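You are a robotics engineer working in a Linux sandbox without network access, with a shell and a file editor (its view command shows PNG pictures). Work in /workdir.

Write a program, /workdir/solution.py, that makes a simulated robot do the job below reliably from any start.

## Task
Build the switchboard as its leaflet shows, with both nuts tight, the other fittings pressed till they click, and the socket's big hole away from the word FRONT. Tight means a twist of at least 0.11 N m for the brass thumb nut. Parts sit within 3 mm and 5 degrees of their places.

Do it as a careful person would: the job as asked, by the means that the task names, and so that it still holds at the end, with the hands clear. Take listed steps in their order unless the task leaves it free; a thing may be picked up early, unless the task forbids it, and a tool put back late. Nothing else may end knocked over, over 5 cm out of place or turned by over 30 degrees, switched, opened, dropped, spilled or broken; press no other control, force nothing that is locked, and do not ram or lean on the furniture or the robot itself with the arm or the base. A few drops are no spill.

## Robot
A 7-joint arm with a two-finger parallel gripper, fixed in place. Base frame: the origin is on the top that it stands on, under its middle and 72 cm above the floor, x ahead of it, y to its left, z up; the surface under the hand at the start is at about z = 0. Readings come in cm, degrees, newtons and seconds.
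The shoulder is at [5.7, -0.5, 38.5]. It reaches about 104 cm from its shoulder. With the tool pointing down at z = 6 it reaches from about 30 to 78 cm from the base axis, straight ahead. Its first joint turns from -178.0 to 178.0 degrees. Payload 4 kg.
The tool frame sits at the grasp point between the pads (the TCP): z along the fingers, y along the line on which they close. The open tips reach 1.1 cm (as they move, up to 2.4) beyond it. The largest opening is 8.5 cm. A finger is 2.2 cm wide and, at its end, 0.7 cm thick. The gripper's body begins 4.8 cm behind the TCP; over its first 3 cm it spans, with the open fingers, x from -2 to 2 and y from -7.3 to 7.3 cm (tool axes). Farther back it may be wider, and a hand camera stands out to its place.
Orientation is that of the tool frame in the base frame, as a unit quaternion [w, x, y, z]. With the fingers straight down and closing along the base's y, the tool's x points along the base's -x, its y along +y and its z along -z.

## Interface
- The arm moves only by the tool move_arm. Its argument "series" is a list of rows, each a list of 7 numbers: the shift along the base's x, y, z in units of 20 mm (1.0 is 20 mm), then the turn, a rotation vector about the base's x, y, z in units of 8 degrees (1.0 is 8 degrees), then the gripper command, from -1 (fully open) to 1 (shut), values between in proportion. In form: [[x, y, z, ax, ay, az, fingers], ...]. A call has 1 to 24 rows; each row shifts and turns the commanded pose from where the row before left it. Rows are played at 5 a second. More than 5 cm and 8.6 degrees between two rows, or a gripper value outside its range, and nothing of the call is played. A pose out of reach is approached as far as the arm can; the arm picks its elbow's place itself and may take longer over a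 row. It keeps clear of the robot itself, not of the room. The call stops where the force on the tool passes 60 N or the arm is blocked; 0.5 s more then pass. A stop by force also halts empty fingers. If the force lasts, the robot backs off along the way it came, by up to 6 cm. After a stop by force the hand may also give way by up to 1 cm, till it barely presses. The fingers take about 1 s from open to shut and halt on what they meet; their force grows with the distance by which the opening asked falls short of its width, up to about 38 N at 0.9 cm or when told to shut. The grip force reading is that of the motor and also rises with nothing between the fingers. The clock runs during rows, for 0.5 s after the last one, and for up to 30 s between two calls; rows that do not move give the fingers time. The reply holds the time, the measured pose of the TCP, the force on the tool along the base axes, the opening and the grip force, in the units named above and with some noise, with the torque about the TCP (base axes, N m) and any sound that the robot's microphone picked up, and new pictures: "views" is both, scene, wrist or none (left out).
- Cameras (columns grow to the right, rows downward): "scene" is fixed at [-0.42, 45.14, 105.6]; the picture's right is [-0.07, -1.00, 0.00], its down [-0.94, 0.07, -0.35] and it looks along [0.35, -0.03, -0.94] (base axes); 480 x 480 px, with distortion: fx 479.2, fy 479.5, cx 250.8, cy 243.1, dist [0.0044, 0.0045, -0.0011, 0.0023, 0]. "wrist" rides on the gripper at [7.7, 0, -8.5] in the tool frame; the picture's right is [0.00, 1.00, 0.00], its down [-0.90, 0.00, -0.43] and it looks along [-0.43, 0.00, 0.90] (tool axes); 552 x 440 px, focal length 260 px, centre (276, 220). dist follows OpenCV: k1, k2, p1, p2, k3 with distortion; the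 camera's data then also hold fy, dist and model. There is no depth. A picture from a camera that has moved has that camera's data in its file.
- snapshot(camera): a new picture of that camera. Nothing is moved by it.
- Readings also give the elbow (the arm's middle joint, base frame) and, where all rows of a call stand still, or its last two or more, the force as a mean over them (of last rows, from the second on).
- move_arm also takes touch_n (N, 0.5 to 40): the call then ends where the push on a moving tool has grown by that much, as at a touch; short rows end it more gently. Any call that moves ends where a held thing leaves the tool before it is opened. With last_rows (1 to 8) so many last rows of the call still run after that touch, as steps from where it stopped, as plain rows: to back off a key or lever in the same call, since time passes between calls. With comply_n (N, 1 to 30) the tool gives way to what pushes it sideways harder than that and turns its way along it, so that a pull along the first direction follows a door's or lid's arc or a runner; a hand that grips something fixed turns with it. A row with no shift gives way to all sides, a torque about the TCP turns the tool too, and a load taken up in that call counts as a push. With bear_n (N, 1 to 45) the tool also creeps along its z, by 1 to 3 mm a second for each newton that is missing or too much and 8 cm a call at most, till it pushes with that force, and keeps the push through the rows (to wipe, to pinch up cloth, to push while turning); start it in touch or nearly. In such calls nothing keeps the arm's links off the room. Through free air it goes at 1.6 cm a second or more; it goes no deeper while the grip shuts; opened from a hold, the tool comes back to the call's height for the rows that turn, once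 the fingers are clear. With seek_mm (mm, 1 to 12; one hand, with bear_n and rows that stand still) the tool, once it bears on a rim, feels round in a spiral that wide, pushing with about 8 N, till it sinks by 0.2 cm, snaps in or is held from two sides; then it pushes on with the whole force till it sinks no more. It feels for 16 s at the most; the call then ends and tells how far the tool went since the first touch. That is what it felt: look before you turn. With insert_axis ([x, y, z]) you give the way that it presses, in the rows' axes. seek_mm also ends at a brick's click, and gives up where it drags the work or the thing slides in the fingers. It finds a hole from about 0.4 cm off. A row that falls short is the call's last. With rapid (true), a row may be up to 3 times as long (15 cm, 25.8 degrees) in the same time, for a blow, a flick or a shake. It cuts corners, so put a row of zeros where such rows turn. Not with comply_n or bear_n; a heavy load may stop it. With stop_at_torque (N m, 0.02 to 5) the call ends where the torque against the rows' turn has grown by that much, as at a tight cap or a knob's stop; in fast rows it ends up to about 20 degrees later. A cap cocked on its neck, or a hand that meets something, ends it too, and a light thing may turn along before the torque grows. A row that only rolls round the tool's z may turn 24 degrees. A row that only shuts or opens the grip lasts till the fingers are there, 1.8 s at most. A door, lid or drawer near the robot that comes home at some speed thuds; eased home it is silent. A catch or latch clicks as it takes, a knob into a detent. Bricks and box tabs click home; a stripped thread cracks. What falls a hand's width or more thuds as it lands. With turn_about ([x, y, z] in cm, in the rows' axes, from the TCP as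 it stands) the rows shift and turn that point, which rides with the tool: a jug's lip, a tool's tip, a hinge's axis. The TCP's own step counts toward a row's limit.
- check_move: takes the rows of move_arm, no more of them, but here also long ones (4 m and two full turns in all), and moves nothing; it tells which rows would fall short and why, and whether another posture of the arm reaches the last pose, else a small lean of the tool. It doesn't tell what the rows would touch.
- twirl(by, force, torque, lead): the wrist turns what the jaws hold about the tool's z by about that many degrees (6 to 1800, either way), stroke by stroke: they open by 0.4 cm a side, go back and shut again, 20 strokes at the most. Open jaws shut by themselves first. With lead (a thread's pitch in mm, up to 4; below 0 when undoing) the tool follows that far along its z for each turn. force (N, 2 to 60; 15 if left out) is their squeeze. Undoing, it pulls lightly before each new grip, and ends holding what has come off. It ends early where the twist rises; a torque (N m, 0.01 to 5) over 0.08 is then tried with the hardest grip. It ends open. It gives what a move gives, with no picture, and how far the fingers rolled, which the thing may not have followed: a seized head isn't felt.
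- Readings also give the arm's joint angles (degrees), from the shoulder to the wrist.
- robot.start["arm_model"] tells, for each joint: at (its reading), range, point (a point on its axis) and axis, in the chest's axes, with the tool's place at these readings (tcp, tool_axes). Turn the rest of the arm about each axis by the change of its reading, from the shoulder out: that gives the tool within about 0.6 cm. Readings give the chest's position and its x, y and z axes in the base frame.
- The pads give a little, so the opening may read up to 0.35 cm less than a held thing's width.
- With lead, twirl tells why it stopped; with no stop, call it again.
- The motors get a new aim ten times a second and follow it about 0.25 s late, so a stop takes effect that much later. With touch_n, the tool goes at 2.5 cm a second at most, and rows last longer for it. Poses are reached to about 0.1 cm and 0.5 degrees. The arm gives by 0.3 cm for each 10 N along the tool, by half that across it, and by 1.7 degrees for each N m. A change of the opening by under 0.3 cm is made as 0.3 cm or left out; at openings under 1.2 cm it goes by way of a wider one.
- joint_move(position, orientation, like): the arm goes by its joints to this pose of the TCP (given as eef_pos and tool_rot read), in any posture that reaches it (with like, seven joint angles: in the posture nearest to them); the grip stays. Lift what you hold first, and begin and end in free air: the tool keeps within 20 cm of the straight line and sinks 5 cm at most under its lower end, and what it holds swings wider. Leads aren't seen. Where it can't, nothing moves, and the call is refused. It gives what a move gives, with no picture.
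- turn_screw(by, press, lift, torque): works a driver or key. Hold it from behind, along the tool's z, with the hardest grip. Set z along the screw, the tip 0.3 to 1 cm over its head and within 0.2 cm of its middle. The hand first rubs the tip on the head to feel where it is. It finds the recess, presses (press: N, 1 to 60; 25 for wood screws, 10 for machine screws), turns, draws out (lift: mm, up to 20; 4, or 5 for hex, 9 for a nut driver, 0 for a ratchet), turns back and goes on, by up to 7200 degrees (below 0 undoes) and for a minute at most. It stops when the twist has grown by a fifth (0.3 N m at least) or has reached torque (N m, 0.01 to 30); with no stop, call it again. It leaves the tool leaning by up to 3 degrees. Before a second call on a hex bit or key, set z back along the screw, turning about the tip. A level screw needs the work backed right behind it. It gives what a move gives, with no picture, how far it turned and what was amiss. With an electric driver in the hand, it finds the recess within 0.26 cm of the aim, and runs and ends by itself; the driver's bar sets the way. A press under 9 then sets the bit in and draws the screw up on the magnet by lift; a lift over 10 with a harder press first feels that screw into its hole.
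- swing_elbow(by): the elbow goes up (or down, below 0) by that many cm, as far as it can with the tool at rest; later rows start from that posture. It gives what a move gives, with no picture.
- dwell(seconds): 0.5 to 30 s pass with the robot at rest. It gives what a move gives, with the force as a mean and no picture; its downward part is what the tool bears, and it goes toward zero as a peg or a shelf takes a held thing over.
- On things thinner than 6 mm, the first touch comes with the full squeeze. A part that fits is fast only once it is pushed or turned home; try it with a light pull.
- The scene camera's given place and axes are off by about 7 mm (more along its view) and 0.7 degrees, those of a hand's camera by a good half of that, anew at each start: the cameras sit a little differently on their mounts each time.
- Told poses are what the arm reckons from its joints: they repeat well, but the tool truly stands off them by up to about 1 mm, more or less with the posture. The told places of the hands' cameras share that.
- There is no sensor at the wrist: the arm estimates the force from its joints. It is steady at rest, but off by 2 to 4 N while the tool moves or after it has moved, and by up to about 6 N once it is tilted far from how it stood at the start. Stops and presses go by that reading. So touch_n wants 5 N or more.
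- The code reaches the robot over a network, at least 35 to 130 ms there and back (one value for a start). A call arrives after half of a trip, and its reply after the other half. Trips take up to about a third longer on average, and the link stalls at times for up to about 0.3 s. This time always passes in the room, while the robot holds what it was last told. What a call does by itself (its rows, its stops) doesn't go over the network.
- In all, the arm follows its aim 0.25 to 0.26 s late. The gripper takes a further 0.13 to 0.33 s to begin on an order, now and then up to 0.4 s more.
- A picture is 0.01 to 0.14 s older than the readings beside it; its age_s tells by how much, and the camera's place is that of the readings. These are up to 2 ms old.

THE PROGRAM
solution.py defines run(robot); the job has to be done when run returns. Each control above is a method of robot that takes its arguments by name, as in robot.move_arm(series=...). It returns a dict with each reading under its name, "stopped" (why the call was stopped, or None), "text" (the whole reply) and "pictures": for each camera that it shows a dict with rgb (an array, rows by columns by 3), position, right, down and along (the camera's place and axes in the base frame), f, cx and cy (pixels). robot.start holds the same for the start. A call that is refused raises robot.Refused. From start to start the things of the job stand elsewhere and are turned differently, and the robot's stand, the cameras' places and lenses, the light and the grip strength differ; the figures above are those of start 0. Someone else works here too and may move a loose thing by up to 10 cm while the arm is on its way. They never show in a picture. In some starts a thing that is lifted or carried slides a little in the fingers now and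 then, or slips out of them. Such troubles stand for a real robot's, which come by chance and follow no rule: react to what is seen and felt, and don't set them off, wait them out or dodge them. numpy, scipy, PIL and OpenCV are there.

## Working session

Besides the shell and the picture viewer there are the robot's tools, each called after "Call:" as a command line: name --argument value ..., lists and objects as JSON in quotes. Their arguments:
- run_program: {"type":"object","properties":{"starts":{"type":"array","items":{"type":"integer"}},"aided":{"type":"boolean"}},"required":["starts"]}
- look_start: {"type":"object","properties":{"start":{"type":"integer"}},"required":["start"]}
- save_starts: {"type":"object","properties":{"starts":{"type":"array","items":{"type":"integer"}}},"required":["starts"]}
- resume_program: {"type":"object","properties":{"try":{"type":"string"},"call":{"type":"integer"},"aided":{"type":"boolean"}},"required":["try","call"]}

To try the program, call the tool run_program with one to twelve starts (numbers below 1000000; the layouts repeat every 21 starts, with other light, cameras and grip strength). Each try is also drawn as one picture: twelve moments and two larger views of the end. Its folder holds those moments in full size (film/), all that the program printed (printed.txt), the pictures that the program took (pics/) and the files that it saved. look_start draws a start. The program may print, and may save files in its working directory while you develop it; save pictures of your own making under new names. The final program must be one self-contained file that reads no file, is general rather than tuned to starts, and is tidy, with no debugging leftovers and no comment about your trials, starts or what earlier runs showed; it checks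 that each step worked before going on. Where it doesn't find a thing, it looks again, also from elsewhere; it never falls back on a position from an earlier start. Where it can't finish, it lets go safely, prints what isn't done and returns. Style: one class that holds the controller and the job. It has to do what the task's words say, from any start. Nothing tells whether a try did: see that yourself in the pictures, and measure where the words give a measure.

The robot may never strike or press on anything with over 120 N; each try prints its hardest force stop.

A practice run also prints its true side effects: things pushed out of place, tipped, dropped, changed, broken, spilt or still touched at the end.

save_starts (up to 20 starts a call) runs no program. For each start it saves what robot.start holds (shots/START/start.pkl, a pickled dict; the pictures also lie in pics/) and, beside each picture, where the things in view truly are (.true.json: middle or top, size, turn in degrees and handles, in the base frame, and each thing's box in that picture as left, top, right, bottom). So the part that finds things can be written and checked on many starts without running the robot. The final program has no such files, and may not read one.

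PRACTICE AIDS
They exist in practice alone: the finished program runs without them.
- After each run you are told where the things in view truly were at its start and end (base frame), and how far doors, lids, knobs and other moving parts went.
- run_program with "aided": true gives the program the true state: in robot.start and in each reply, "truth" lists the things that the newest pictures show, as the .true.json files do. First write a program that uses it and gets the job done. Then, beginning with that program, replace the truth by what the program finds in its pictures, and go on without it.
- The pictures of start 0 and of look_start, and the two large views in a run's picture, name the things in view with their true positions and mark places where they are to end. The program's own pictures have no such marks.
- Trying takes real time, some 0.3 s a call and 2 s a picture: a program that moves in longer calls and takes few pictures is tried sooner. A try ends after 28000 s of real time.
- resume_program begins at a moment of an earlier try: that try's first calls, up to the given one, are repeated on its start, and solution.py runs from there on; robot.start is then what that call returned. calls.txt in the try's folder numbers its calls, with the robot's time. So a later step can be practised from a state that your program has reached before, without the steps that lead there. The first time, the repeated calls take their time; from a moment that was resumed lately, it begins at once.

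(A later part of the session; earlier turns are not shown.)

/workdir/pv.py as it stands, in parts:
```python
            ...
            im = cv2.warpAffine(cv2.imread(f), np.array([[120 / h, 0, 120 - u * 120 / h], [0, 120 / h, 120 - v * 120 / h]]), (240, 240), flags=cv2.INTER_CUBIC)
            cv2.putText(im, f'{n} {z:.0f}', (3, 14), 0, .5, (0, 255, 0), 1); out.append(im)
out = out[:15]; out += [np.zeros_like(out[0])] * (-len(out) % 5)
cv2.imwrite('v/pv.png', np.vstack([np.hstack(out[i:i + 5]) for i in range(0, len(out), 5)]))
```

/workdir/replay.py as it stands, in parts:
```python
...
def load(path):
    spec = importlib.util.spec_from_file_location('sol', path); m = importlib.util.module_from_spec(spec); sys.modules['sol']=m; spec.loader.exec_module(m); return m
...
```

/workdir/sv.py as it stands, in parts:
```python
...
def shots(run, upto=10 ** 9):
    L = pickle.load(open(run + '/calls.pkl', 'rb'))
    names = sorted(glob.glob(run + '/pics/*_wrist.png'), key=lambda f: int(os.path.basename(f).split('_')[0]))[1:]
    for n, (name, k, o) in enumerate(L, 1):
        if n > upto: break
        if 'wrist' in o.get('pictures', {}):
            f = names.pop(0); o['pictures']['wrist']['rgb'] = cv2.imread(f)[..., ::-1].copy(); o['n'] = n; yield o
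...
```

```bash
cd /workdir && cat src/d_vision.py
```

```text
# ---------------------------------------------------------------------------------------------
# Colours. A pixel is described by log green, log red/green and log green/blue, each less the
# table's value. Every row is one look of a material: its share, mean and spread.

LOOKS = np.array([
    (WOOD, .65, -.05, 0, 0, .2, .025, .075), (WOOD, .22, -.45, .04, .1, .25, .035, .09),
    (WOOD, .04, -1.1, .12, .15, .4, .07, .16), (WOOD, .09, .15, -.03, -.15, .15, .03, .08),
    (WHITE, .6, .33, -.21, -.57, .24, .03, .07), (WHITE, .27, -.1, -.17, -.48, .27, .04, .08),
    (WHITE, .13, -.42, -.11, -.36, .35, .05, .11),
    (DARK, .55, -.76, -.21, -.6, .27, .04, .08), (DARK, .45, -1.4, -.06, -.3, .45, .1, .22),
    (GREY, .75, 0, -.23, -.62, .2, .03, .07), (GREY, .25, -.7, -.15, -.47, .44, .05, .11),
    (ORANGE, .65, -.1, .35, .56, .25, .06, .27), (ORANGE, .35, -.8, .55, .88, .3, .11, .28),
    (RED, .45, -1.7, 1.15, -.13, .4, .25, .2), (RED, .55, -.9, .6, -.25, .4, .25, .25),
    (BRASS, .45, -.2, .06, .72, .22, .04, .18), (BRASS, .3, -.8, .23, .88, .4, .1, .3),
    (BRASS, .17, .16, .01, .5, .2, .035, .15), (BRASS, .08, .6, -.15, 0, .15, .08, .3),
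    (BRASS, .06, .72, -.22, -.55, .12, .04, .12), (BRASS, .15, -1.8, .23, .15, .3, .05, .25),
    (BROWN, .75, -.42, .04, -.29, .23, .055, .11), (BROWN, .25, -1.3, .2, -.05, .42, .09, .22),
])
TONE_LOW, TONE_STEP, TONE_COUNT = np.array([-2.6, -.45, -1.]), np.array([.1, .02, .04]), np.array([38, 80, 60])


def colour_tables():
    """For each tone: the evidence for each colour against the background, and the chance that it is not the table."""
    tones = (TONE_LOW + TONE_STEP * np.indices(TONE_COUNT).reshape(3, -1).T).astype(np.float32)
    density = np.full((ANY, len(tones)), .003, np.float32)
    for colour, share, *look in LOOKS:
        mean, spread = np.array(look[:3]), np.array(look[3:])
        density[int(colour)] += share * np.exp(-.5 * (((tones - mean) / spread) ** 2).sum(1)) / spread.prod() / 15.7
    other = .25 * density[1:].mean(0)
    background = .75 * density[WOOD] + other
    foreign = other / background
    evidence = np.clip(np.log(density / background), -2, 2) / 2
    evidence[WOOD] = -.6 * foreign
    return np.vstack([evidence, 0 * foreign]).astype(np.float32), foreign.astype(np.float32)


EVIDENCE, FOREIGN = colour_tables()


def table_tone(tones, guess=None):
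    """The tone of the table's wood among a picture's pixels."""
    tones = tones[::4, ::4].reshape(-1, 3)
    if guess is None:
        warm = tones[(tones[:, 2] > .45) & (tones[:, 1] > .08) & (tones[:, 0] > 4)]
        guess = np.median(warm if len(warm) else tones, 0)
    for _ in range(3):
        near = tones[(np.abs(tones - guess) < (.6, .05, .15)).all(1)]
        if len(near) > 600:
            guess = np.array([np.percentile(near[:, 0], 60), *np.median(near[:, 1:], 0)])
    return guess


def tones_of(rgb):
    red, green, blue = cv2.split(np.log(cv2.GaussianBlur(rgb.astype(np.float32), (0, 0), .6) + 6))
    return cv2.merge([green, red - green, green - blue])


# ---------------------------------------------------------------------------------------------
# Pictures


def develop(shot, tool, opening, lens, wood):
    """Prepares a picture of the hand's camera for measuring."""
    left, _, right = np.linalg.svd(np.array([shot['right'], shot['down'], shot['along']]).T)
    rgb = np.asarray(shot['rgb'])
    tones = tones_of(rgb)
    wood = table_tone(tones, wood)
    steps = np.clip(np.rint((tones - (wood + TONE_LOW).astype(np.float32)) / TONE_STEP.astype(np.float32)),
                    0, TONE_COUNT - 1).astype(np.int32)
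    picture = SimpleNamespace(
        shot=shot, rgb=rgb, wood=wood, tool=tool, opening=opening, told=pose(left @ right, shot['position']),
        focal=shot['f'], centre=np.array([shot['cx'], shot['cy']]) - .5,
        tone=(steps[..., 0] * TONE_COUNT[1] + steps[..., 1]) * TONE_COUNT[2] + steps[..., 2])
    mount(picture, lens)
    return picture


def mount(picture, lens):
    """Corrects the camera's told place by its measured offset, and masks the fingers."""
    picture.camera = picture.told @ lens
    picture.inverse = inv(picture.camera)
    hand = np.zeros(picture.tone.shape, np.uint8)
    for (half, outline), side in product(finger_pieces(picture.opening), (-1, 1)):
        corners = apply(picture.tool, [(x, side * y, z) for x in (-half, half) for y, z in outline])
        cv2.fillConvexPoly(hand, cv2.convexHull(subpixels(project(picture, corners))), 1, shift=4)
    hand[-16:] = 1
    picture.clear = cv2.dilate(hand, np.ones((5, 5), np.uint8)) == 0


def project(picture, points):
    local = apply(picture.inverse, points)
    return local[..., :2] / np.maximum(local[..., 2:], .5) * picture.focal + picture.centre


def scale_at(picture, point):
    """Pixels per cm at a point."""
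    return picture.focal / max(apply(picture.inverse, point)[2], .5)


def sample(image, pixels, outside=0., method=cv2.INTER_LINEAR):
    """An image's values at an array of pixels with two leading axes."""
    return cv2.remap(image, pixels.astype(np.float32), None, method, borderValue=outside)


def in_view(picture, points, margin=0):
    pixels = np.rint(project(picture, points)).astype(int)
    size = np.array(picture.clear.shape[::-1])
    within = ((pixels >= margin) & (pixels < size - margin)).all(-1) & (apply(picture.inverse, points)[..., 2] > 3)
    pixels = np.clip(pixels, 0, size - 1)
    return within & picture.clear[pixels[..., 1], pixels[..., 0]]


def subpixels(pixels):
    return np.rint(np.clip(pixels, -3e4, 3e4) * 16).astype(np.int32)


def paint(image, picture, thing, origin=(0, 0), zoom=1.):
    """Draws a thing's colour numbers into an image whose corner lies at a pixel of the picture."""
    shape = thing.shape
    eye = (picture.camera[:3, 3] - thing.pose[:3, 3]) @ thing.pose[:3, :3]
    depth = np.maximum(shape.low[:, 2] - eye[2], eye[2] - shape.high[:, 2])[shape.face_owner]
    pixels = subpixels((project(picture, apply(thing.pose, shape.corners)) - origin + .5) * zoom - .5)
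    facing = ((eye - shape.corners[shape.face_start[:-1]]) * shape.normals).sum(1) > 0
    order = np.lexsort((shape.normals[:, 2], -depth))
    for face in order[facing[order]]:
        cv2.fillConvexPoly(image, pixels[shape.face_start[face]:shape.face_start[face + 1]],
                           int(shape.colours[shape.face_owner[face]]), shift=4)
    return image


def window(picture, things, margin, zoom):
    """A magnified window on some things: its corner in the picture and, for each of its pixels, the picture's pixel."""
    pixels = project(picture, np.vstack([apply(thing.pose, thing.shape.corners) for thing in things]))
    low = np.clip(pixels.min(0) - margin, -60, 600)
    size = np.ceil((np.clip(pixels.max(0) + margin, low + 2, 620) - low) * zoom).astype(int)
    return low, np.dstack(np.meshgrid(*[(np.arange(n) + .5) / zoom - .5 for n in size])) + low


def unexplained(picture, things, margin=2):
    """The pixels that show neither the fingers nor one of these things."""
    image = np.zeros(picture.clear.shape, np.uint8)
    for thing in things:
        if (apply(picture.inverse @ thing.pose, thing.shape.corners)[:, 2] > 2).all():
            paint(image, picture, thing)
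    return picture.clear & (cv2.dilate(image, np.ones((2 * margin + 1,) * 2, np.uint8)) == 0)


def new_thing(kind, frame):
    return SimpleNamespace(kind=kind, shape=SHAPES[kind], pose=frame, agreement=0., trust=0., riders=[])


def move_thing(thing, motion):
    for member in [thing, *thing.riders]:
        member.pose = motion @ member.pose


def middle_of(thing):
    return apply(thing.pose, thing.shape.middle)


# ---------------------------------------------------------------------------------------------
# Matching a part's colours to pictures


def match(pictures, masks, guesses, radius):
    """Slides each guessed thing over the table, up to a radius, to where its colours fit the pictures best.

    All guesses lie at about one place. They come back best first.
    """
    centre = middle_of(guesses[0])
    span = np.linspace(-radius, radius, 2 * int(radius / .24) + 1)
    offsets = np.array([(x, y, 0) for x in span for y in span if np.hypot(x, y) < 1.1 * radius])
    totals = np.zeros((len(guesses), len(offsets)), np.float32)
    for picture, mask in zip(pictures, masks):
        scale = scale_at(picture, centre)
        zoom = 5 / scale
        low, lookup = window(picture, guesses[::len(guesses) // 12 + 1], .8 * scale, zoom)
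        images = np.array([paint(np.zeros(lookup.shape[:2], np.uint8), picture, guess, low, zoom) for guess in guesses])
        near = np.array([cv2.dilate(image, np.ones((5, 5), np.uint8)) > 0 for image in images])
        slides = project(picture, centre + offsets) - project(picture, centre)
        for colour in range(ANY):
            chosen = (images == colour) & near
            used = chosen.any(0)
            if used.any():
                patches = sample(EVIDENCE[colour][picture.tone] * mask, lookup[used] + slides[:, None])
                totals += chosen[:, used].astype(np.float32) @ patches.T
    for guess, total in zip(guesses, totals):
        guess.pose, guess.score = shifted(guess.pose, offsets[total.argmax()]), total.max()
    return sorted(guesses, key=lambda guess: -guess.score)


def appraise(pictures, masks, thing):
    """Rates how well a thing's colours fit the pictures.

    score: the evidence in square cm; quality: its mean over the thing; sight: the share of the
    thing in view; crowding: the share of its surroundings that is neither table nor explained.
    """
    score = area = whole = rim_score = rim_area = 0
    for picture, mask in zip(pictures, masks):
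        scale = scale_at(picture, middle_of(thing))
        low, lookup = window(picture, [thing], .6 * scale, 12 / scale)
        image = paint(np.zeros(lookup.shape[:2], np.uint8), picture, thing, low, 12 / scale)
        tone = sample(picture.tone.astype(np.float32), lookup, method=cv2.INTER_NEAREST).astype(int)
        shown = sample(mask.astype(np.uint8), lookup, method=cv2.INTER_NEAREST) > 0
        rim = (cv2.dilate(image, np.ones((11, 11), np.uint8)) > 0) & (image == 0) & shown
        own = (image > 0) & (image != ANY)
        score += EVIDENCE[image[own & shown], tone[own & shown]].sum()
        area += (own & shown).sum()
        whole += own.sum()
        rim_score += FOREIGN[tone[rim]].sum()
        rim_area += rim.sum()
    thing.score, thing.quality = (score - .6 * rim_score) / 144 / len(pictures), score / (area + 1)
    thing.sight, thing.crowding = area / (whole + 1), rim_score / (rim_area + 1)
    thing.trust = min(thing.quality, .6) + thing.agreement - thing.crowding - 2 * max(0, .6 - thing.sight)
    return thing


def brightness(picture, points):
    """The log brightness at some points; NaN at those out of view."""
    values = sample(picture.rgb, project(picture, points)[None])[0, :, 1]
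    return np.where(in_view(picture, points), np.log(values + 6.), np.nan)


# ---------------------------------------------------------------------------------------------
# Fitting a part's edges to pictures


def hidden(points, eye, thing, skip=None):
    """Which points a thing's boxes hide from an eye; each point's own box may be skipped."""
    frame, shape = inv(thing.pose), thing.shape
    start = apply(frame, points)[:, None]
    ray = apply(frame, eye) - start + 1e-9
    margin = np.where(shape.boxy, .015, .08 * (shape.high - shape.low)[:, 0])[:, None] * [1, 1, 0] + [0, 0, .015]
    near, far = (shape.low + margin - start) / ray, (shape.high - margin - start) / ray
    enter, leave = np.minimum(near, far).max(2), np.maximum(near, far).min(2)
    hit = (leave > np.maximum(enter, 0)) & (enter < 1) & (shape.high[:, 2] > shape.low[:, 2])
    if skip is not None:
        hit[np.arange(len(points)), skip] = False
    return hit.any(1)


def find_edges(picture, thing, others, reach):
    """Looks up to some pixels across each visible piece of a thing's edges for the edge in the picture.

    Returns the pieces' middles in the thing's frame, the pixels found, the directions across and weights.
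    """
    shape, eye = thing.shape, picture.camera[:3, 3]
    middle = (shape.start + shape.end) / 2
    ray = apply(inv(thing.pose), eye) - middle
    first, second = (ray * shape.first).sum(1) > 0, (ray * shape.second).sum(1) > 0
    points = apply(thing.pose, middle)
    use = np.where(shape.smooth, first != second, first | second) & in_view(picture, points, 5)
    use[use] = ~hidden(points[use], eye, thing, shape.owner[use])
    for other in others:
        if other is not thing and use.any():
            use[use] = ~hidden(points[use], eye, other)
    start, end = (project(picture, apply(thing.pose, ends[use])) for ends in (shape.start, shape.end))
    if not len(start):
        return np.zeros((0, 3)), start, start, np.zeros(0)
    along = end - start
    length = norm(along, axis=1) + 1e-9
    across = along[:, ::-1] * [-1, 1] / length[:, None]
    steps = np.arange(-reach - 1, reach + 1.01, .5)
    pixels = (start[:, None, None] + np.linspace(.1, .9, 5)[:, None, None] * along[:, None, None]
              + steps[:, None] * across[:, None, None]).reshape(-1, len(steps), 2)
    profile = sample(picture.rgb, pixels, method=cv2.INTER_CUBIC).reshape(len(start), 5, -1, 3).mean(1)
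    profile = profile @ np.array([[.3, .5, .2], [1.2, -1.2, 0], [0, 1.2, -1.2]]).T * 120 / np.exp(picture.wood[0])
    slope = norm(profile[:, 2:] - profile[:, :-2], axis=2)
    steps = steps[2:-2]
    peak = (slope[:, 1:-1] >= slope[:, :-2]) & (slope[:, 1:-1] > slope[:, 2:])
    centre = project(picture, points[use])
    inner = project(picture, apply(thing.pose, (shape.low + shape.high)[shape.owner[use]] / 2)) - centre
    inward = np.sign((inner * across).sum(1))[:, None]
    beside = np.rint(centre[:, None] + (steps + 1.5 * inward)[..., None] * across[:, None]).astype(int)
    beside = np.clip(beside, 0, np.array(picture.tone.shape[::-1]) - 1)
    own = EVIDENCE[shape.colours[shape.owner[use]][:, None], picture.tone[beside[..., 1], beside[..., 0]]]
    appeal = peak * np.sqrt(slope[:, 1:-1]) * np.exp(-(steps / reach) ** 2) * (1.6 + own)
    rows, best = np.arange(len(start)), appeal.argmax(1)
    before, top, after = (slope[rows, best + k] for k in range(3))
    offset = steps[best] + np.clip(.25 * (before - after) / np.minimum(before - 2 * top + after, -1e-6), -.5, .5)
    weight = np.clip((top - 3) / 15, 0, 1) * (appeal.max(1) > 0) * np.minimum(length / 6, 1)
    return middle[use], centre + offset[:, None] * across, across, weight


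def fit_edges(pictures, things, spread, others=(), axes=np.eye(3), reaches=(4, 3, 2, 2), lens=None):
    """Moves things, each with its riders, till their edges lie on those of the pictures.

    spread: how far they are expected to be off, as shifts and turns along some axes. Given a lens,
    the camera's offset is fitted along with them, and returned.
    """
    count = 6 * len(things)
    stiffness = 1 / np.r_[np.tile(spread, len(things)), [1e-6] * 6 if lens is None else [.7] * 3 + [1.] * 3] ** 2
    moved = np.zeros(count + 6)
    members = [(index, member) for index, thing in enumerate(things) for member in [thing, *thing.riders]]
    scenery = [*others, *[member for _, member in members]]
    for reach in reaches:
        found = [(picture, index, member, find_edges(picture, member, scenery, reach))
                 for picture in pictures for index, member in members]
        for _ in range(3):
            hessian, gradient = np.diag(stiffness), stiffness * moved
            agreeing, total = np.zeros((2, len(things)))
            for picture, index, member, (local, pixels, across, weight) in found:
                points = apply(member.pose, local)
                seen = apply(picture.inverse, points)
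                miss = ((project(picture, points) - pixels) * across).sum(1)
                slope = np.c_[across, -(across * seen[:, :2]).sum(1) / seen[:, 2]] * picture.focal / seen[:, 2:]
                push = slope @ picture.camera[:3, :3].T
                jacobian = np.zeros((len(miss), count + 6))
                jacobian[:, 6 * index:6 * index + 6] = np.c_[
                    push @ axes, np.radians(np.cross(points - middle_of(things[index]), push)) @ axes]
                jacobian[:, count:] = -np.c_[slope, np.radians(np.cross(seen, slope))]
                belief = weight / (1 + (miss / max(.5, reach / 4)) ** 2)
                hessian += jacobian.T @ (jacobian * belief[:, None])
                gradient += jacobian.T @ (belief * miss)
                agreeing[index] += (weight * (np.abs(miss) < 1)).sum()
                total[index] += np.minimum(1, weight + .3).sum()
            step = -np.linalg.solve(hessian, gradient)
            moved += step
            for index, thing in enumerate(things):
                pivot = pose(axes, middle_of(thing))
                move_thing(thing, pivot @ nudge(step[6 * index:6 * index + 6]) @ inv(pivot))
                thing.agreement = agreeing[index] / (total[index] + 1)
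            if lens is not None:
                lens = lens @ nudge(step[count:])
                for picture in pictures:
                    picture.camera = picture.told @ lens
                    picture.inverse = inv(picture.camera)
    return lens
```

```bash
cd /workdir && cat src/e_search.py src/f_plan.py
```

```text
# ---------------------------------------------------------------------------------------------
# Searching the table

ON_TABLE = (1., 1., .02, .1, .1, 10.)
LIKELY, SURE = .6, .9
UPRIGHT = (0, 0, 0)
ON_SIDE = (0, 87, 0)


def plan_view(pictures, layers, centre, radius, height, cell, method=cv2.INTER_LINEAR):
    """Samples each picture's layer on a level square grid; NaN where the picture doesn't show it."""
    span = np.arange(-radius, radius + cell / 2, cell, dtype=np.float32)
    points = np.dstack([*np.meshgrid(span + centre[0], span + centre[1]), np.full((len(span),) * 2, height)])
    return points, np.array([sample(layer.astype(np.float32), project(picture, points), np.nan, method)
                             for picture, layer in zip(pictures, layers)])


def mean_known(values):
    known = ~np.isnan(values)
    return np.where(known, values, 0).sum(0) / np.maximum(known.sum(0), 1)


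def best_views(pictures, masks, point):
    """Up to four pictures, with their masks, that show a point from nearest."""
    near = [(scale_at(picture, point) * in_view(picture, point + 2.5 * np.array([X, -X, Y, -Y, 0 * Z])).mean() ** 2
             * -(point - picture.camera[:3, 3])[2] / norm(point - picture.camera[:3, 3]) ** 2, index)
            for index, picture in enumerate(pictures)]
    near = sorted(near, reverse=True)
    chosen = [index for worth, index in near[:4] if worth > .25 * near[0][0]]
    return [pictures[index] for index in chosen], [masks[index] for index in chosen]


def open_views(pictures, masks, point):
    """The best views of a point on the table, without those in which something stands in the way."""
    pictures, masks = best_views(pictures, masks, point)
    ring = point + 3 * np.array([[turn(Z * angle) @ X for angle in range(0, 360, 20)]])
    covered = [sample(FOREIGN[picture.tone] * mask, project(picture, ring)).mean()
               for picture, mask in zip(pictures, masks)]
    chosen = [index for index, share in enumerate(covered) if share < min(covered) + .35][:3]
    return [pictures[index] for index in chosen], [masks[index] for index in chosen]


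def find_long(kind, pictures, others, centre, radius):
    """Finds the base, the grid or the cover lying on the table."""
    shape, cell = SHAPES[kind], .5
    colour = {'base': WHITE, 'grid': GREY, 'cover': BROWN}[kind]
    solids = np.flatnonzero(shape.colours == colour)
    masks = [unexplained(picture, others) for picture in pictures]
    layers = [np.where(mask, EVIDENCE[colour][picture.tone], np.nan) for picture, mask in zip(pictures, masks)]
    points, views = plan_view(pictures, layers, centre, radius + 16, shape.high[solids, 2].max(), cell)
    evidence = mean_known(views).astype(np.float32)
    span = np.arange(-32, 32.1, 1 / 3) * cell
    local = np.dstack(np.meshgrid(span, span)).reshape(-1, 2)
    own = inside(local, shape.low[solids, :2] - 1e-3, shape.high[solids, :2] + 1e-3)
    around = inside(local, shape.low[solids, :2] - 1.5, shape.high[solids, :2] + 1.5) & ~own
    pattern = (own / own.sum() - around / around.sum()).reshape(len(span), -1).astype(np.float32)
    yaws = range(0, 180, 4)
    turned = [cv2.warpAffine(pattern, cv2.getRotationMatrix2D((96, 96), -yaw, 1), pattern.shape) for yaw in yaws]
    fits = np.array([cv2.matchTemplate(evidence, cv2.blur(image, (3, 3))[::3, ::3].copy(), cv2.TM_CCORR)
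                     for image in turned])
    best, points, found = fits.max(0), points[32:-32, 32:-32], []
    while len(found) < 5 and best.max() > 0 and not any(thing.trust > SURE for thing in found):
        peak = np.unravel_index(best.argmax(), best.shape)
        best[norm(points - points[peak], axis=2) < 10] = 0
        yaw = yaws[fits[:, peak[0], peak[1]].argmax()]
        views = best_views(pictures, masks, points[peak])
        if views[0]:
            guesses = [new_thing(kind, level(*points[peak][:2], 0, yaw + flip + change))
                       for flip in (0, 180)[:1 + (kind == 'grid')] for change in (-3, -1.5, 0, 1.5, 3)]
            thing = match(*views, guesses, 1.2)[0]
            fit_edges(views[0], [thing], ON_TABLE, others)
            found.append(appraise(*views, thing))
    return max(found, key=lambda thing: thing.trust, default=None)


def find_spots(pictures, masks, centre, radius):
    """The middles of small patches that are not table in any picture and have table round them."""
    cell = .3
    layers = [np.where(mask, FOREIGN[picture.tone], np.nan) for picture, mask in zip(pictures, masks)]
    points, views = plan_view(pictures, layers, centre, radius + 6, .8, cell)
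    least = np.fmin.reduce(views, 0)
    solid = np.nan_to_num(least + mean_known(views)).astype(np.float32) / 2
    distance = norm(np.indices((37, 37)) - 18, axis=0) * cell
    ring = ((distance > 4.2) & (distance < 5.4)).astype(np.float32)
    blob = cv2.GaussianBlur(solid, (0, 0), 2) + cv2.GaussianBlur(solid, (0, 0), 5)
    bare = cv2.filter2D(np.where(np.isnan(least), .5, 1 - least).astype(np.float32), -1, ring / ring.sum())
    peaks = (blob == cv2.dilate(blob, np.ones((11, 11), np.uint8))) & (blob > .5) & (bare > .5)
    return [point for point in points[peaks] if norm(point[:2] - centre[:2]) <= radius]


def poses_to_try(kind, tumbled):
    """The tilts in which a part can lie, each with the turns about the vertical that look different."""
    half, full = range(0, 180, 15), range(0, 360, 15)
    if kind in ROUND:
        return [(UPRIGHT, [0])] + [((90, 0, 0), full)] * tumbled + [((180, 0, 0), [0])] * (tumbled and kind == 'knob')
    if kind in NARROW:
        return [(ON_SIDE, full), (UPRIGHT, half)] + [((84, 0, 0), full), ((180, 0, 0), half)] * tumbled
    upright = {'terminal': half, 'regulator': range(0, 90, 15), 'socket': full}[kind]
    side = 90 if kind == 'terminal' else 85
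    return [(UPRIGHT, upright)] + [((side, 0, 0), full), ((0, side, 0), full), ((180, 0, 0), half)] * tumbled


def read_face(pictures, thing):
    """Tells an upright socket, and which way it faces, from the regulator by its three holes."""
    holes = np.array([(0, 1.1, FACE), (-.95, -.7, FACE), (.95, -.7, FACE)])
    face = np.array([(x, y, FACE) for x in np.linspace(-1.8, 1.8, 7) for y in np.linspace(-1.8, 1.8, 7)])
    turns = [thing.pose @ level(0, 0, 0, yaw) for yaw in (0, 90, 180, 270)]
    plain = [np.median(np.nan_to_num(brightness(picture, apply(thing.pose, face)), nan=5)) for picture in pictures]
    depth = [mean_known(np.array([tone - brightness(picture, apply(frame, holes))
                                  for picture, tone in zip(pictures, plain)])).min() for frame in turns]
    if max(depth) > .3:
        return new_thing('socket', turns[int(np.argmax(depth))])
    return new_thing('regulator', thing.pose)


def read_lens(pictures, thing):
    """Tells the indicator from a rocker by its red lens, if a picture shows its face."""
    if thing.kind not in family_of('rocker'):
        return thing
    lens = apply(thing.pose, [(x, y, FACE + .12) for x in (-.45, 0, .45) for y in np.linspace(-1.2, 1.2, 9)])
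    redness = []
    for picture in pictures:
        ray = picture.camera[:3, 3] - lens.mean(0)
        if ray @ thing.pose[:3, 2] > .45 * norm(ray) and in_view(picture, lens).mean() > .6:
            tones = sample(tones_of(picture.rgb), project(picture, lens[in_view(picture, lens)])[None])[0]
            redness.append(np.percentile(tones[:, 1], 85) - picture.wood[1])
    if redness:
        thing.kind = 'indicator' if max(redness) > .1 else 'rocker'
        thing.shape = SHAPES[thing.kind]
    return thing


def lettering(pictures, base, side):
    """How much darker the base's board is where the word FRONT would be on this side; NaN if out of sight."""
    along = np.linspace(-3, 3, 61)
    strip = apply(base.pose, [(x, side * y, 1.22) for x in along for y in (3.2, 3.45, 3.7)])
    word, flanks = np.abs(along) < 1.25, np.abs(along) > 1.55
    darkness = [np.nan]
    for picture in pictures:
        if in_view(picture, strip).all() and not hidden(strip, picture.camera[:3, 3], base).any():
            profile = brightness(picture, strip).reshape(-1, 3).mean(1)
            shading = np.polyval(np.polyfit(along[flanks], profile[flanks], 2), along)
            darkness.append((shading - profile)[word].mean())
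    return np.fmax.reduce(darkness)


def stands_at(things, thing):
    """Whether one of some things stands where this one does."""
    return any(norm(middle_of(thing) - middle_of(other)) < 2 for other in things)


def merit(thing):
    return thing.score * (thing.agreement + 1)


def identify(pictures, masks, others, point, kinds, tumbled=False):
    """Tells which of some kinds of part lies at a point, and how; None if none does."""
    pictures, masks = open_views(pictures, masks, point)
    if not pictures:
        return None
    _, (tones,) = plan_view(pictures[:1], [np.where(masks[0], pictures[0].tone, 0)], point, 2.6, point[2], .2,
                            cv2.INTER_NEAREST)
    present = (EVIDENCE[:, np.nan_to_num(tones).astype(int)] > .4).sum((1, 2)) * .04 > .6
    guesses = [new_thing(kind, level(*point[:2], 0, yaw) @ resting(kind, tilt))
               for kind in kinds if present[SHAPES[kind].colours[int(kind in NARROW + WIDE)]]
               for tilt, yaws in poses_to_try(kind, tumbled) for yaw in yaws]
    if not guesses:
        return None
    guesses = match(pictures[:2], masks, guesses, 2.)
    if appraise(pictures, masks, guesses[0]).quality < .1 or guesses[0].crowding > .5:
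        return None
    finalists = []
    for guess in guesses[:16]:
        if len(finalists) < 5 and not any(guess.kind == other.kind and norm(guess.pose[:3, 2] - other.pose[:3, 2]) < .4
                                          for other in finalists):
            finalists.append(guess)
    for index, guess in enumerate(finalists):
        fit_edges(pictures, [guess], ON_TABLE, others, reaches=(3, 2, 2))
        if guess.kind in WIDE and guess.pose[2, 2] > .9:
            guess = finalists[index] = read_face(pictures, guess)
            fit_edges(pictures, [guess], ON_TABLE, others, reaches=(2,))
        appraise(pictures, masks, guess)
    return read_lens(pictures, max(finalists, key=merit))

# ---------------------------------------------------------------------------------------------
# The room for the hand. For each of some heights, a map tells over which cells of the table a
# camera has looked through to bare wood; above such a ray nothing stands.

CELL, MAP_CENTRE, MAP_RADIUS = .5, np.array([30., 5.]), 100
MAP_CELLS = np.dstack(np.meshgrid(*[np.arange(-MAP_RADIUS, MAP_RADIUS + CELL / 2, CELL)] * 2)) + MAP_CENTRE
HEIGHTS = np.array([0, 1, 2, 3, 4.5, 6, 8, 10, 12, 15, 18, 22, 27, 70])


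def blank_map():
    """What is taken for granted: near the robot, nothing is higher than a leaflet."""
    free = np.zeros((len(HEIGHTS) - 1, *MAP_CELLS.shape[:2]), np.uint8)
    free[-1] = norm(MAP_CELLS - SHOULDER[:2], axis=2) < 60
    return free


def cell_of(points):
    return (points[..., :2] - MAP_CENTRE + MAP_RADIUS) / CELL


def carve(free, picture, things):
    """Adds to the map what a picture shows; known things count as table, as they are avoided by their shapes."""
    bare = (cv2.blur(FOREIGN[picture.tone], (3, 3)) < .5) | ~unexplained(picture, things, 3)
    _, (view,) = plan_view([picture], [bare & picture.clear], MAP_CENTRE, MAP_RADIUS, 0, CELL)
    view = cv2.medianBlur((view > .5).astype(np.uint8), 3)
    _, labels, stats, _ = cv2.connectedComponentsWithStats(cv2.erode(view, np.ones((5, 5), np.uint8)))
    large = (stats[:, cv2.CC_STAT_AREA] > 120 / CELL ** 2)[labels] & (labels > 0)
    view &= cv2.dilate(large.astype(np.uint8), np.ones((9, 9), np.uint8))
    eye = picture.camera[:3, 3]
    for index in np.flatnonzero(HEIGHTS[:-1] < eye[2] - 5):
        scale = 1 - HEIGHTS[index] / eye[2]
        free[index:] |= cv2.warpAffine(view, np.c_[np.eye(2) * scale, cell_of(eye) * (1 - scale)], view.shape)


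def clear_over_leaflet(free, base):
    """The leaflet behind the base leans away from it, so that the room in front of it grows with the height."""
    x, y, _ = apply(inv(base), np.dstack([MAP_CELLS, np.zeros(free.shape[1:])])).transpose(2, 0, 1)
    leaflet = (np.abs(x) < 42) & (y > 12) & (y < 30) & (cv2.erode(free[-3], np.ones((13, 13), np.uint8)) == 0)
    for index, height in enumerate(HEIGHTS[:-1]):
        shift = base[:2, 1] * .5 * height / CELL
        free[index:] |= cv2.warpAffine(free[0], np.c_[np.eye(2), shift], leaflet.shape) & leaflet


def distances_of(free):
    """For each cell and height, the distance to the nearest cell that may rise above that height."""
    return np.dstack([cv2.distanceTransform(layer, cv2.DIST_L2, 5) * CELL - CELL / 2 for layer in free])


def room_at(points, distances, things):
    """The distance from each point to the nearest obstacle of the map or known thing."""
    cells = np.clip(np.rint(cell_of(points)).astype(int), 0, len(distances) - 1)
    above = np.maximum(points[..., 2:] - HEIGHTS[1:], 0).astype(np.float32)
    beside = distances[cells[..., 1], cells[..., 0]]
    room = np.sqrt((beside * beside + above * above).min(-1))
    for thing in things:
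        shape = thing.shape
        near = norm(points - middle_of(thing), axis=-1) < norm(shape.size) / 2 + 8
        local = apply(inv(thing.pose), points[near])
        boxes = zip(shape.low, shape.high) if thing.kind == 'base' else [(shape.low.min(0), shape.high.max(0))]
        for low, high in boxes:
            room[near] = np.minimum(room[near], norm(local - np.clip(local, low, high), axis=1))
    return room


def part_balls(part, hold):
    """Small balls, in the tool frame, on the outline of a part that is held."""
    shape = part.shape
    spans = [np.linspace(-size / 2, size / 2, 2 + int(size / 4)) for size in shape.size]
    points = apply(hold, np.array(list(product(*spans))) + shape.middle)
    return np.c_[points, np.full(len(points), .2)]


def stand_room(points):
    """The distance from each point to the plate of the robot's stand, less the margin that the robot keeps."""
    outside = np.maximum(STAND[0] - points, points - STAND[1])
    return norm(np.maximum(outside, 0), axis=-1) + np.minimum(outside.max(-1), 0) - 1.4


def clearance(tools, opening, distances, things, load=np.zeros((0, 4))):
    """For each pose, the least distance of the hand, its load and the forearm from anything but the table."""
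    balls = np.vstack([hand_balls(opening), load])
    wrist, elbow = forearm(tools)
    points = np.hstack([carried(tools, balls[:, :3]), *[(wrist + (elbow - wrist) * k)[:, None] for k in (.2, .4, .6)]])
    radii = np.r_[balls[:, 3], 4.7, 4.7, 4.7]
    return np.minimum(room_at(points, distances, things) - radii, 3 * (stand_room(points) - radii)).min(1)


def posture_cost(joints, path, distances):
    """The cost of what the arm's joints do along a path; 50 and more means that it twists up or touches something."""
    angles, places = postures(joints, path)
    elbows = np.array([places[:, 2] + (places[:, 4] - places[:, 2]) * k for k in (0, .25, .5)])
    room = np.minimum(room_at(elbows, distances, []), elbows[..., 2]).min(0) - 6
    low, high = np.minimum(JOINT_COMFORT[0], angles[0] - 4), np.maximum(JOINT_COMFORT[1], angles[0] + 4)
    excess = np.maximum(low - angles, angles - high)
    return (squeeze_cost(room - min(room[0] - 1, 0), 3).max() + 60 * (excess > 0).any()
            + np.maximum(excess[:, [0, 2, 4, 5, 6]] + 12, 0).max())


def squeeze_cost(room, comfort=1.5):
    """The cost of coming this near to something; 50 and more means touching it."""
    return 6 * np.maximum(comfort - room, 0) + np.maximum(-room, 0) * 60 + 50 * (room < 0)


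# ---------------------------------------------------------------------------------------------
# The leaflet, and the ways to take each part

LEAFLET = [('terminal', 0), ('grid', 0), ('nut', -STUD_X), ('nut', STUD_X),
           ('rocker', -4 * SLOT), ('rocker', -3 * SLOT), ('rocker', -2 * SLOT), ('regulator', -.5 * SLOT),
           ('indicator', SLOT), ('socket', 2.5 * SLOT), ('charger', 4 * SLOT), ('cover', 0), ('knob', -.5 * SLOT)]


def handling(seat, mouth, hover, floor, spins, grips, lean=16, presser=0.):
    """How a part is fitted.

    seat, mouth, hover: the heights of its underside when home, when it meets the rim of its place and
    when it is lined up; floor: how far over its underside the finger tips have to stay; spins: the turns
    that leave it the same; grips: (closing axis, point between the pads, width), the first being the one
    it is fitted with; lean: how far the hand may then lean; presser: the opening that presses it home.
    """
    return SimpleNamespace(seat=seat, mouth=mouth, hover=hover, floor=floor, spins=spins, grips=grips, lean=lean,
                           presser=presser)


def module_handling(slots, spins, presser=0.):
    grips = [(Y, (.35, 0, 3.), 4.5), (X, (0, 0, 3.), slots * (SLOT - .05))] + [(Z, (0, 0, 1.85), 3.7)] * (presser == 0)
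    return handling(GRID_TOP - BODY, GRID_TOP, 9.5, 2.45, spins, grips, presser=presser)


ONE_WAY, TWO_WAYS, ANY_WAY = (0,), (0, 180), tuple(range(0, 360, 30))
HANDLING = {
    'terminal': handling(FLOOR, FLOOR + .7, 8.2, .7, TWO_WAYS,
                         [(X, (0, 0, 1.25), 5.4), (Y, (0, 0, 1.), 2.2), (Z, (0, 0, .75), 1.5)], lean=8),
    'grid': handling(RIM, STUD_TOP, 8.6, .08, ONE_WAY, [(X, (SLOT, 0, .68), SLOT + .24), (Y, (0, 0, .68), 5.5)]),
    'nut': handling(STUD_TOP - .55, STUD_TOP, 8.5, .12, ANY_WAY, [(Y, (0, 0, .75), 2.08)]),
    **{kind: module_handling(1, TWO_WAYS) for kind in NARROW},
    'regulator': module_handling(2, TWO_WAYS, presser=2.),
    'socket': module_handling(2, ONE_WAY),
    'cover': handling(GRID_TOP, FACE_TOP, 9.8, .2, TWO_WAYS,
                      [(Y, (-2.2, 0, 1.), 5.8), (Y, (0, 2.62, 1.), .56), (Y, (0, -2.62, 1.), .56)],
                      lean=8, presser=4.75),
    'knob': handling(FACE_TOP, 8.9, 10., .4, ANY_WAY, [(Y, (0, 0, 1.15), 2.8)]),
}
PITCHES = (0, 8, -8, 16, -16, 24, -24, 33, -33, 42, -42, 50, -50, 58, -58, 66, -66)
STAND_OFF = 7.


def rests_of(kind):
    """The tilts in which a part may be set down, with the quarter turns that they lack to upright."""
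    side = 87 if kind in NARROW + WIDE else 90
    lying = [((side, 0, 0), 1), ((-side, 0, 0), 1), ((0, side, 0), 1), ((0, -side, 0), 1), ((180, 0, 0), 2)]
    return [(UPRIGHT, 0)] + lying * (kind not in LONG)


def opening_for(width, skew=0):
    return min(OPEN, width + 1.6 + abs(skew) / 15)


def grasp_pose(point, closing, width, pitch, floor):
    """The tool's pose with a point between its pads and no corner of the finger tips under a floor."""
    down = closing * closing[2] - Z
    along = turn(closing * pitch) @ down / norm(down)
    across = np.cross(closing, along)
    rise, sine, cosine = max(point[2] - floor, .05), abs(across[2]), abs(along[2])
    inset = min(1.1, .5 * rise / (sine + 1e-9))
    depth = min(.8, (rise - inset * sine) / cosine)
    tips = point + along * depth + across * np.sign(across[2]) * (1.1 - inset)
    return pose(np.c_[across, closing, along], tips - along * tip_reach(width))


def grasps_of(part):
    """The ways to take a part as it lies.

    hold is its pose in the tool frame once gripped; final tells whether it can be fitted so.
    """
    way, grasps = HANDLING[part.kind], []
    skews = (0,) if part.kind in ROUND + LONG else (0, 12, -12)
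    for spin, (index, (axis, anchor, width)), sign in product(way.spins, enumerate(way.grips), (1, -1)):
        frame = part.pose @ level(0, 0, 0, spin)
        point, closing = apply(frame, anchor), frame[:3, :3] @ axis * sign
        if abs(closing[2]) > .45 or (part.kind in (*ROUND, 'cover') and sign < 0):
            continue
        lowest = max(apply(frame, part.shape.corners)[:, 2].min(), 0)
        for pitch in PITCHES:
            final = index == 0 and frame[2, 2] > .9 and abs(pitch) <= way.lean
            if final:
                tool = frame @ grasp_pose(np.array(anchor), axis * sign, width, pitch, way.floor)
            else:
                tool = grasp_pose(point, closing, width, pitch, lowest + .12)
            hold = inv(tool) @ frame
            for skew in skews[:1 if final else 3]:
                skewed = level(*point, skew) @ level(*-point) @ tool if skew else tool
                grasps.append(SimpleNamespace(tool=skewed, hold=hold, width=width, final=final, pitch=pitch, skew=skew,
                                              opening=opening_for(width, skew)))
    return grasps


def pressing_pose(part, axes):
    """The tool's pose, with these axes, in which the lower edge of the finger tips rests on the middle of a part."""
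    top = apply(part.pose, Z * (FACE if part.kind == 'regulator' else part.shape.size[2]))
    rise = axes[2, 0]
    offset = np.clip(rise / .14, -1, 1) * .9
    tips = top + axes[:, 0] * offset + Z * (1.1 - abs(offset)) * abs(rise)
    return pose(axes, tips - axes[:, 2] * tip_reach(HANDLING[part.kind].presser))


def backed_off(tool, distance=STAND_OFF):
    return shifted(tool, -distance * tool[:3, 2])


def rest_costs(kind, holds, opening):
    """For each hold and each tilt of rests_of, the cost of setting a part down so."""
    costs = []
    for tilt, quarters in rests_of(kind):
        tools = resting(kind, tilt) @ inv(holds)
        lean = np.degrees(np.arccos(np.clip(-tools[:, 2, 2], -1, 1)))
        possible = (np.abs(tools[:, 2, 1]) < .2) & (lean < 73) & (table_room(tools, opening) > .6)
        costs.append(np.where(possible, 100 * (1 + quarters) + lean ** 2 / 250, np.inf))
    return np.array(costs).T
```

```bash
cd /workdir && cat > pw.py <<'E'
"""pw.py RUN x y z from to [half]: crops round a point from a run's pictures (no trace needed)"""
import sys, glob, os, json, numpy as np, cv2
run = 'runs/' + sys.argv[1]; p = np.array(sys.argv[2:5], float); lo, hi = map(int, sys.argv[5:7]); out = []
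for f in sorted(glob.glob(run + '/pics/*_wrist.png'), key=lambda f: int(os.path.basename(f).split('_')[0])):
    n = int(os.path.basename(f).split('_')[0])
    if not lo <= n <= hi: continue
    s = json.load(open(f[:-3] + 'json'))
    d = p - s['position']; z = d @ s['along']; u, v = d @ s['right'] / z * s['f'] + s['cx'], d @ s['down'] / z * s['f'] + s['cy']
    if z > 0 and 0 < u < 552 and 0 < v < 440:
        h = 260 / z * (float(sys.argv[7]) if len(sys.argv) > 7 else 7)
        im = cv2.warpAffine(cv2.imread(f), np.array([[120 / h, 0, 120 - u * 120 / h], [0, 120 / h, 120 - v * 120 / h]]), (240, 240), flags=cv2.INTER_CUBIC)
        cv2.putText(im, f'{n} {z:.0f}', (3, 14), 0, .5, (0, 255, 0), 1); out.append(im)
out = out[:15]; out += [np.zeros_like(out[0])] * (-len(out) % 5)
cv2.imwrite('v/pv.png', np.vstack([np.hstack(out[i:i + 5]) for i in range(0, len(out), 5)]))
E
cat runs/034_start149/pics/002_wrist.json; echo; sed -n '1,6p;345,385p' runs/034_start149/calls.txt | cut -c1-220; ls runs/034_start149/pics | grep png | sed 's/_wrist.png//' | sort -n | tr '\n' ' '
```

```text
{"position": [4.48, 47.1, 43.92], "right": [0.9994, 0.0346, 0.0002], "down": [0.0344, -0.9912, -0.1279], "along": [-0.0043, 0.1278, -0.9918], "f": 259.5, "cx": 276.0, "cy": 220.0, "age_s": 0.039}
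1 0.8 s move_arm
2 4.6 s move_arm
3 7.2 s move_arm
4 9.8 s move_arm
5 12.5 s move_arm
6 14.8 s move_arm
345 1021.6 s move_arm
346 1022.8 s move_arm
347 1023.5 s check_move
348 1028.5 s move_arm
349 1031.3 s move_arm
350 1033.0 s move_arm
351 1034.2 s move_arm
352 1035.4 s move_arm
353 1038.4 s move_arm
354 1040.2 s move_arm
355 1041.8 s move_arm
356 1043.0 s move_arm
357 1043.4 s check_move
358 1046.0 s move_arm
359 1046.3 s check_move
360 1047.0 s move_arm
361 1049.6 s move_arm
362 1051.4 s move_arm
363 1052.5 s move_arm
364 1054.0 s swing_elbow
365 1054.6 s check_move
366 1058.0 s move_arm
367 1062.1 s move_arm
368 1063.4 s move_arm
369 1064.6 s move_arm
370 1065.8 s move_arm
371 1068.2 s move_arm
372 1070.2 s move_arm
373 1071.8 s move_arm
374 1073.0 s move_arm
375 1073.5 s check_move
376 1077.3 s move_arm
377 1077.6 s check_move
378 1078.5 s move_arm
379 1081.3 s move_arm
380 1083.1 s move_arm
381 1084.4 s move_arm
382 1085.5 s check_move
383 1087.9 s move_arm
384 1089.9 s move_arm
385 1092.4 s move_arm
000 000_scene.png 002 003 005 006 008 009 010 012 015 019 023 031 049 057 068 077 099 106 127 142 150 162 185 194 204 217 224 234 242 252 265 280 294 310 312 315 322 332 341 352 364 378 385 395 404 414 426 433 436 438 440 443 445 447 449 451 453 455 458 460 462 465 467 470 474 476 480 483 485 487 489 492 494 496 498 501 503 505 507 510 512 514 516 519 522 526 528 530 532 534 536 538 540 542 544 615 618 621 623 625 627 629 631 633 640 643 645 648 650 653 656 658 663 668 670 672 674 679 682 685 687 690 694 696 698 700 702 704 706 708 710 712 781 783 785 787 790 792 794 796 798 801 803 805 807 810 813 815 818 820 823 826 829 832 904 906 908 911 913 915 917 919 922 924 926 930 934 936 938 940 942 944 946 948 950 952 954 956 958 960 1030 1032 1034 1036 1039 1041 1043 1045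 1048 1050 1053 1055 1057 1060 1064 1067 1069 1071 1073 1075 1077 1079 1081 1083 1085 1087 1089 1091 1161 1164 1166 1168 1171 1173 1177 1179 1181 1183 1186 1188 1190 1193 1197 1199 1201 1203 1205 1207 1209 1211 1213 1215 1217 1219 1221 1223 1292 1294 1296 1298 1300 1302 1304 1306 1308 1310 1312 1315 1317 1319 1321 1323 1325 1328 1330 1333 1337 1339 1342 1344 1347 1350 
```

```bash
cd /workdir && python3 pw.py 034_start149 44.9 53.4 1.4 380 530 5 && cp v/pv.png v/a.png && python3 pw.py 034_start155 30.6 38.7 8.6 360 420 6 && cp v/pv.png v/b.png && python3 pw.py 034_start158 29.6 47.5 6.9 50 330 4 && cp v/pv.png v/c.png; ls runs/034_start158/pics | grep png | sed 's/_wrist.png//' | sort -n | tr '\n' ' '; grep -n "twirl" runs/034_start158/calls.txt; ls runs/034_start155/pics | grep png | sed 's/_wrist.png//' | sort -n | tail -14 | tr '\n' ' '
```

```text
000 000_scene.png 004 005 006 008 009 010 012 013 016 020 026 034 047 056 067 081 090 109 111 113 116 118 120 122 124 127 129 131 133 135 138 140 143 147 149 152 155 159 161 164 166 239 241 249 257 267 292 299 309 310 311 321 322 337 345 354 355 356 357 358 367 374 383 384 394 395 396 397 398 406 413 423 432 448 455 464 465 466 467 468 476 483 492 502 503 504 505 80:80 218.2 s twirl
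82:82 304.1 s twirl
83:83 306.1 s twirl
243:243 704.1 s twirl
245:245 757.0 s twirl
246:246 769.1 s twirl
339 350 359 361 363 370 379 391 393 395 402 411 412 421 
```

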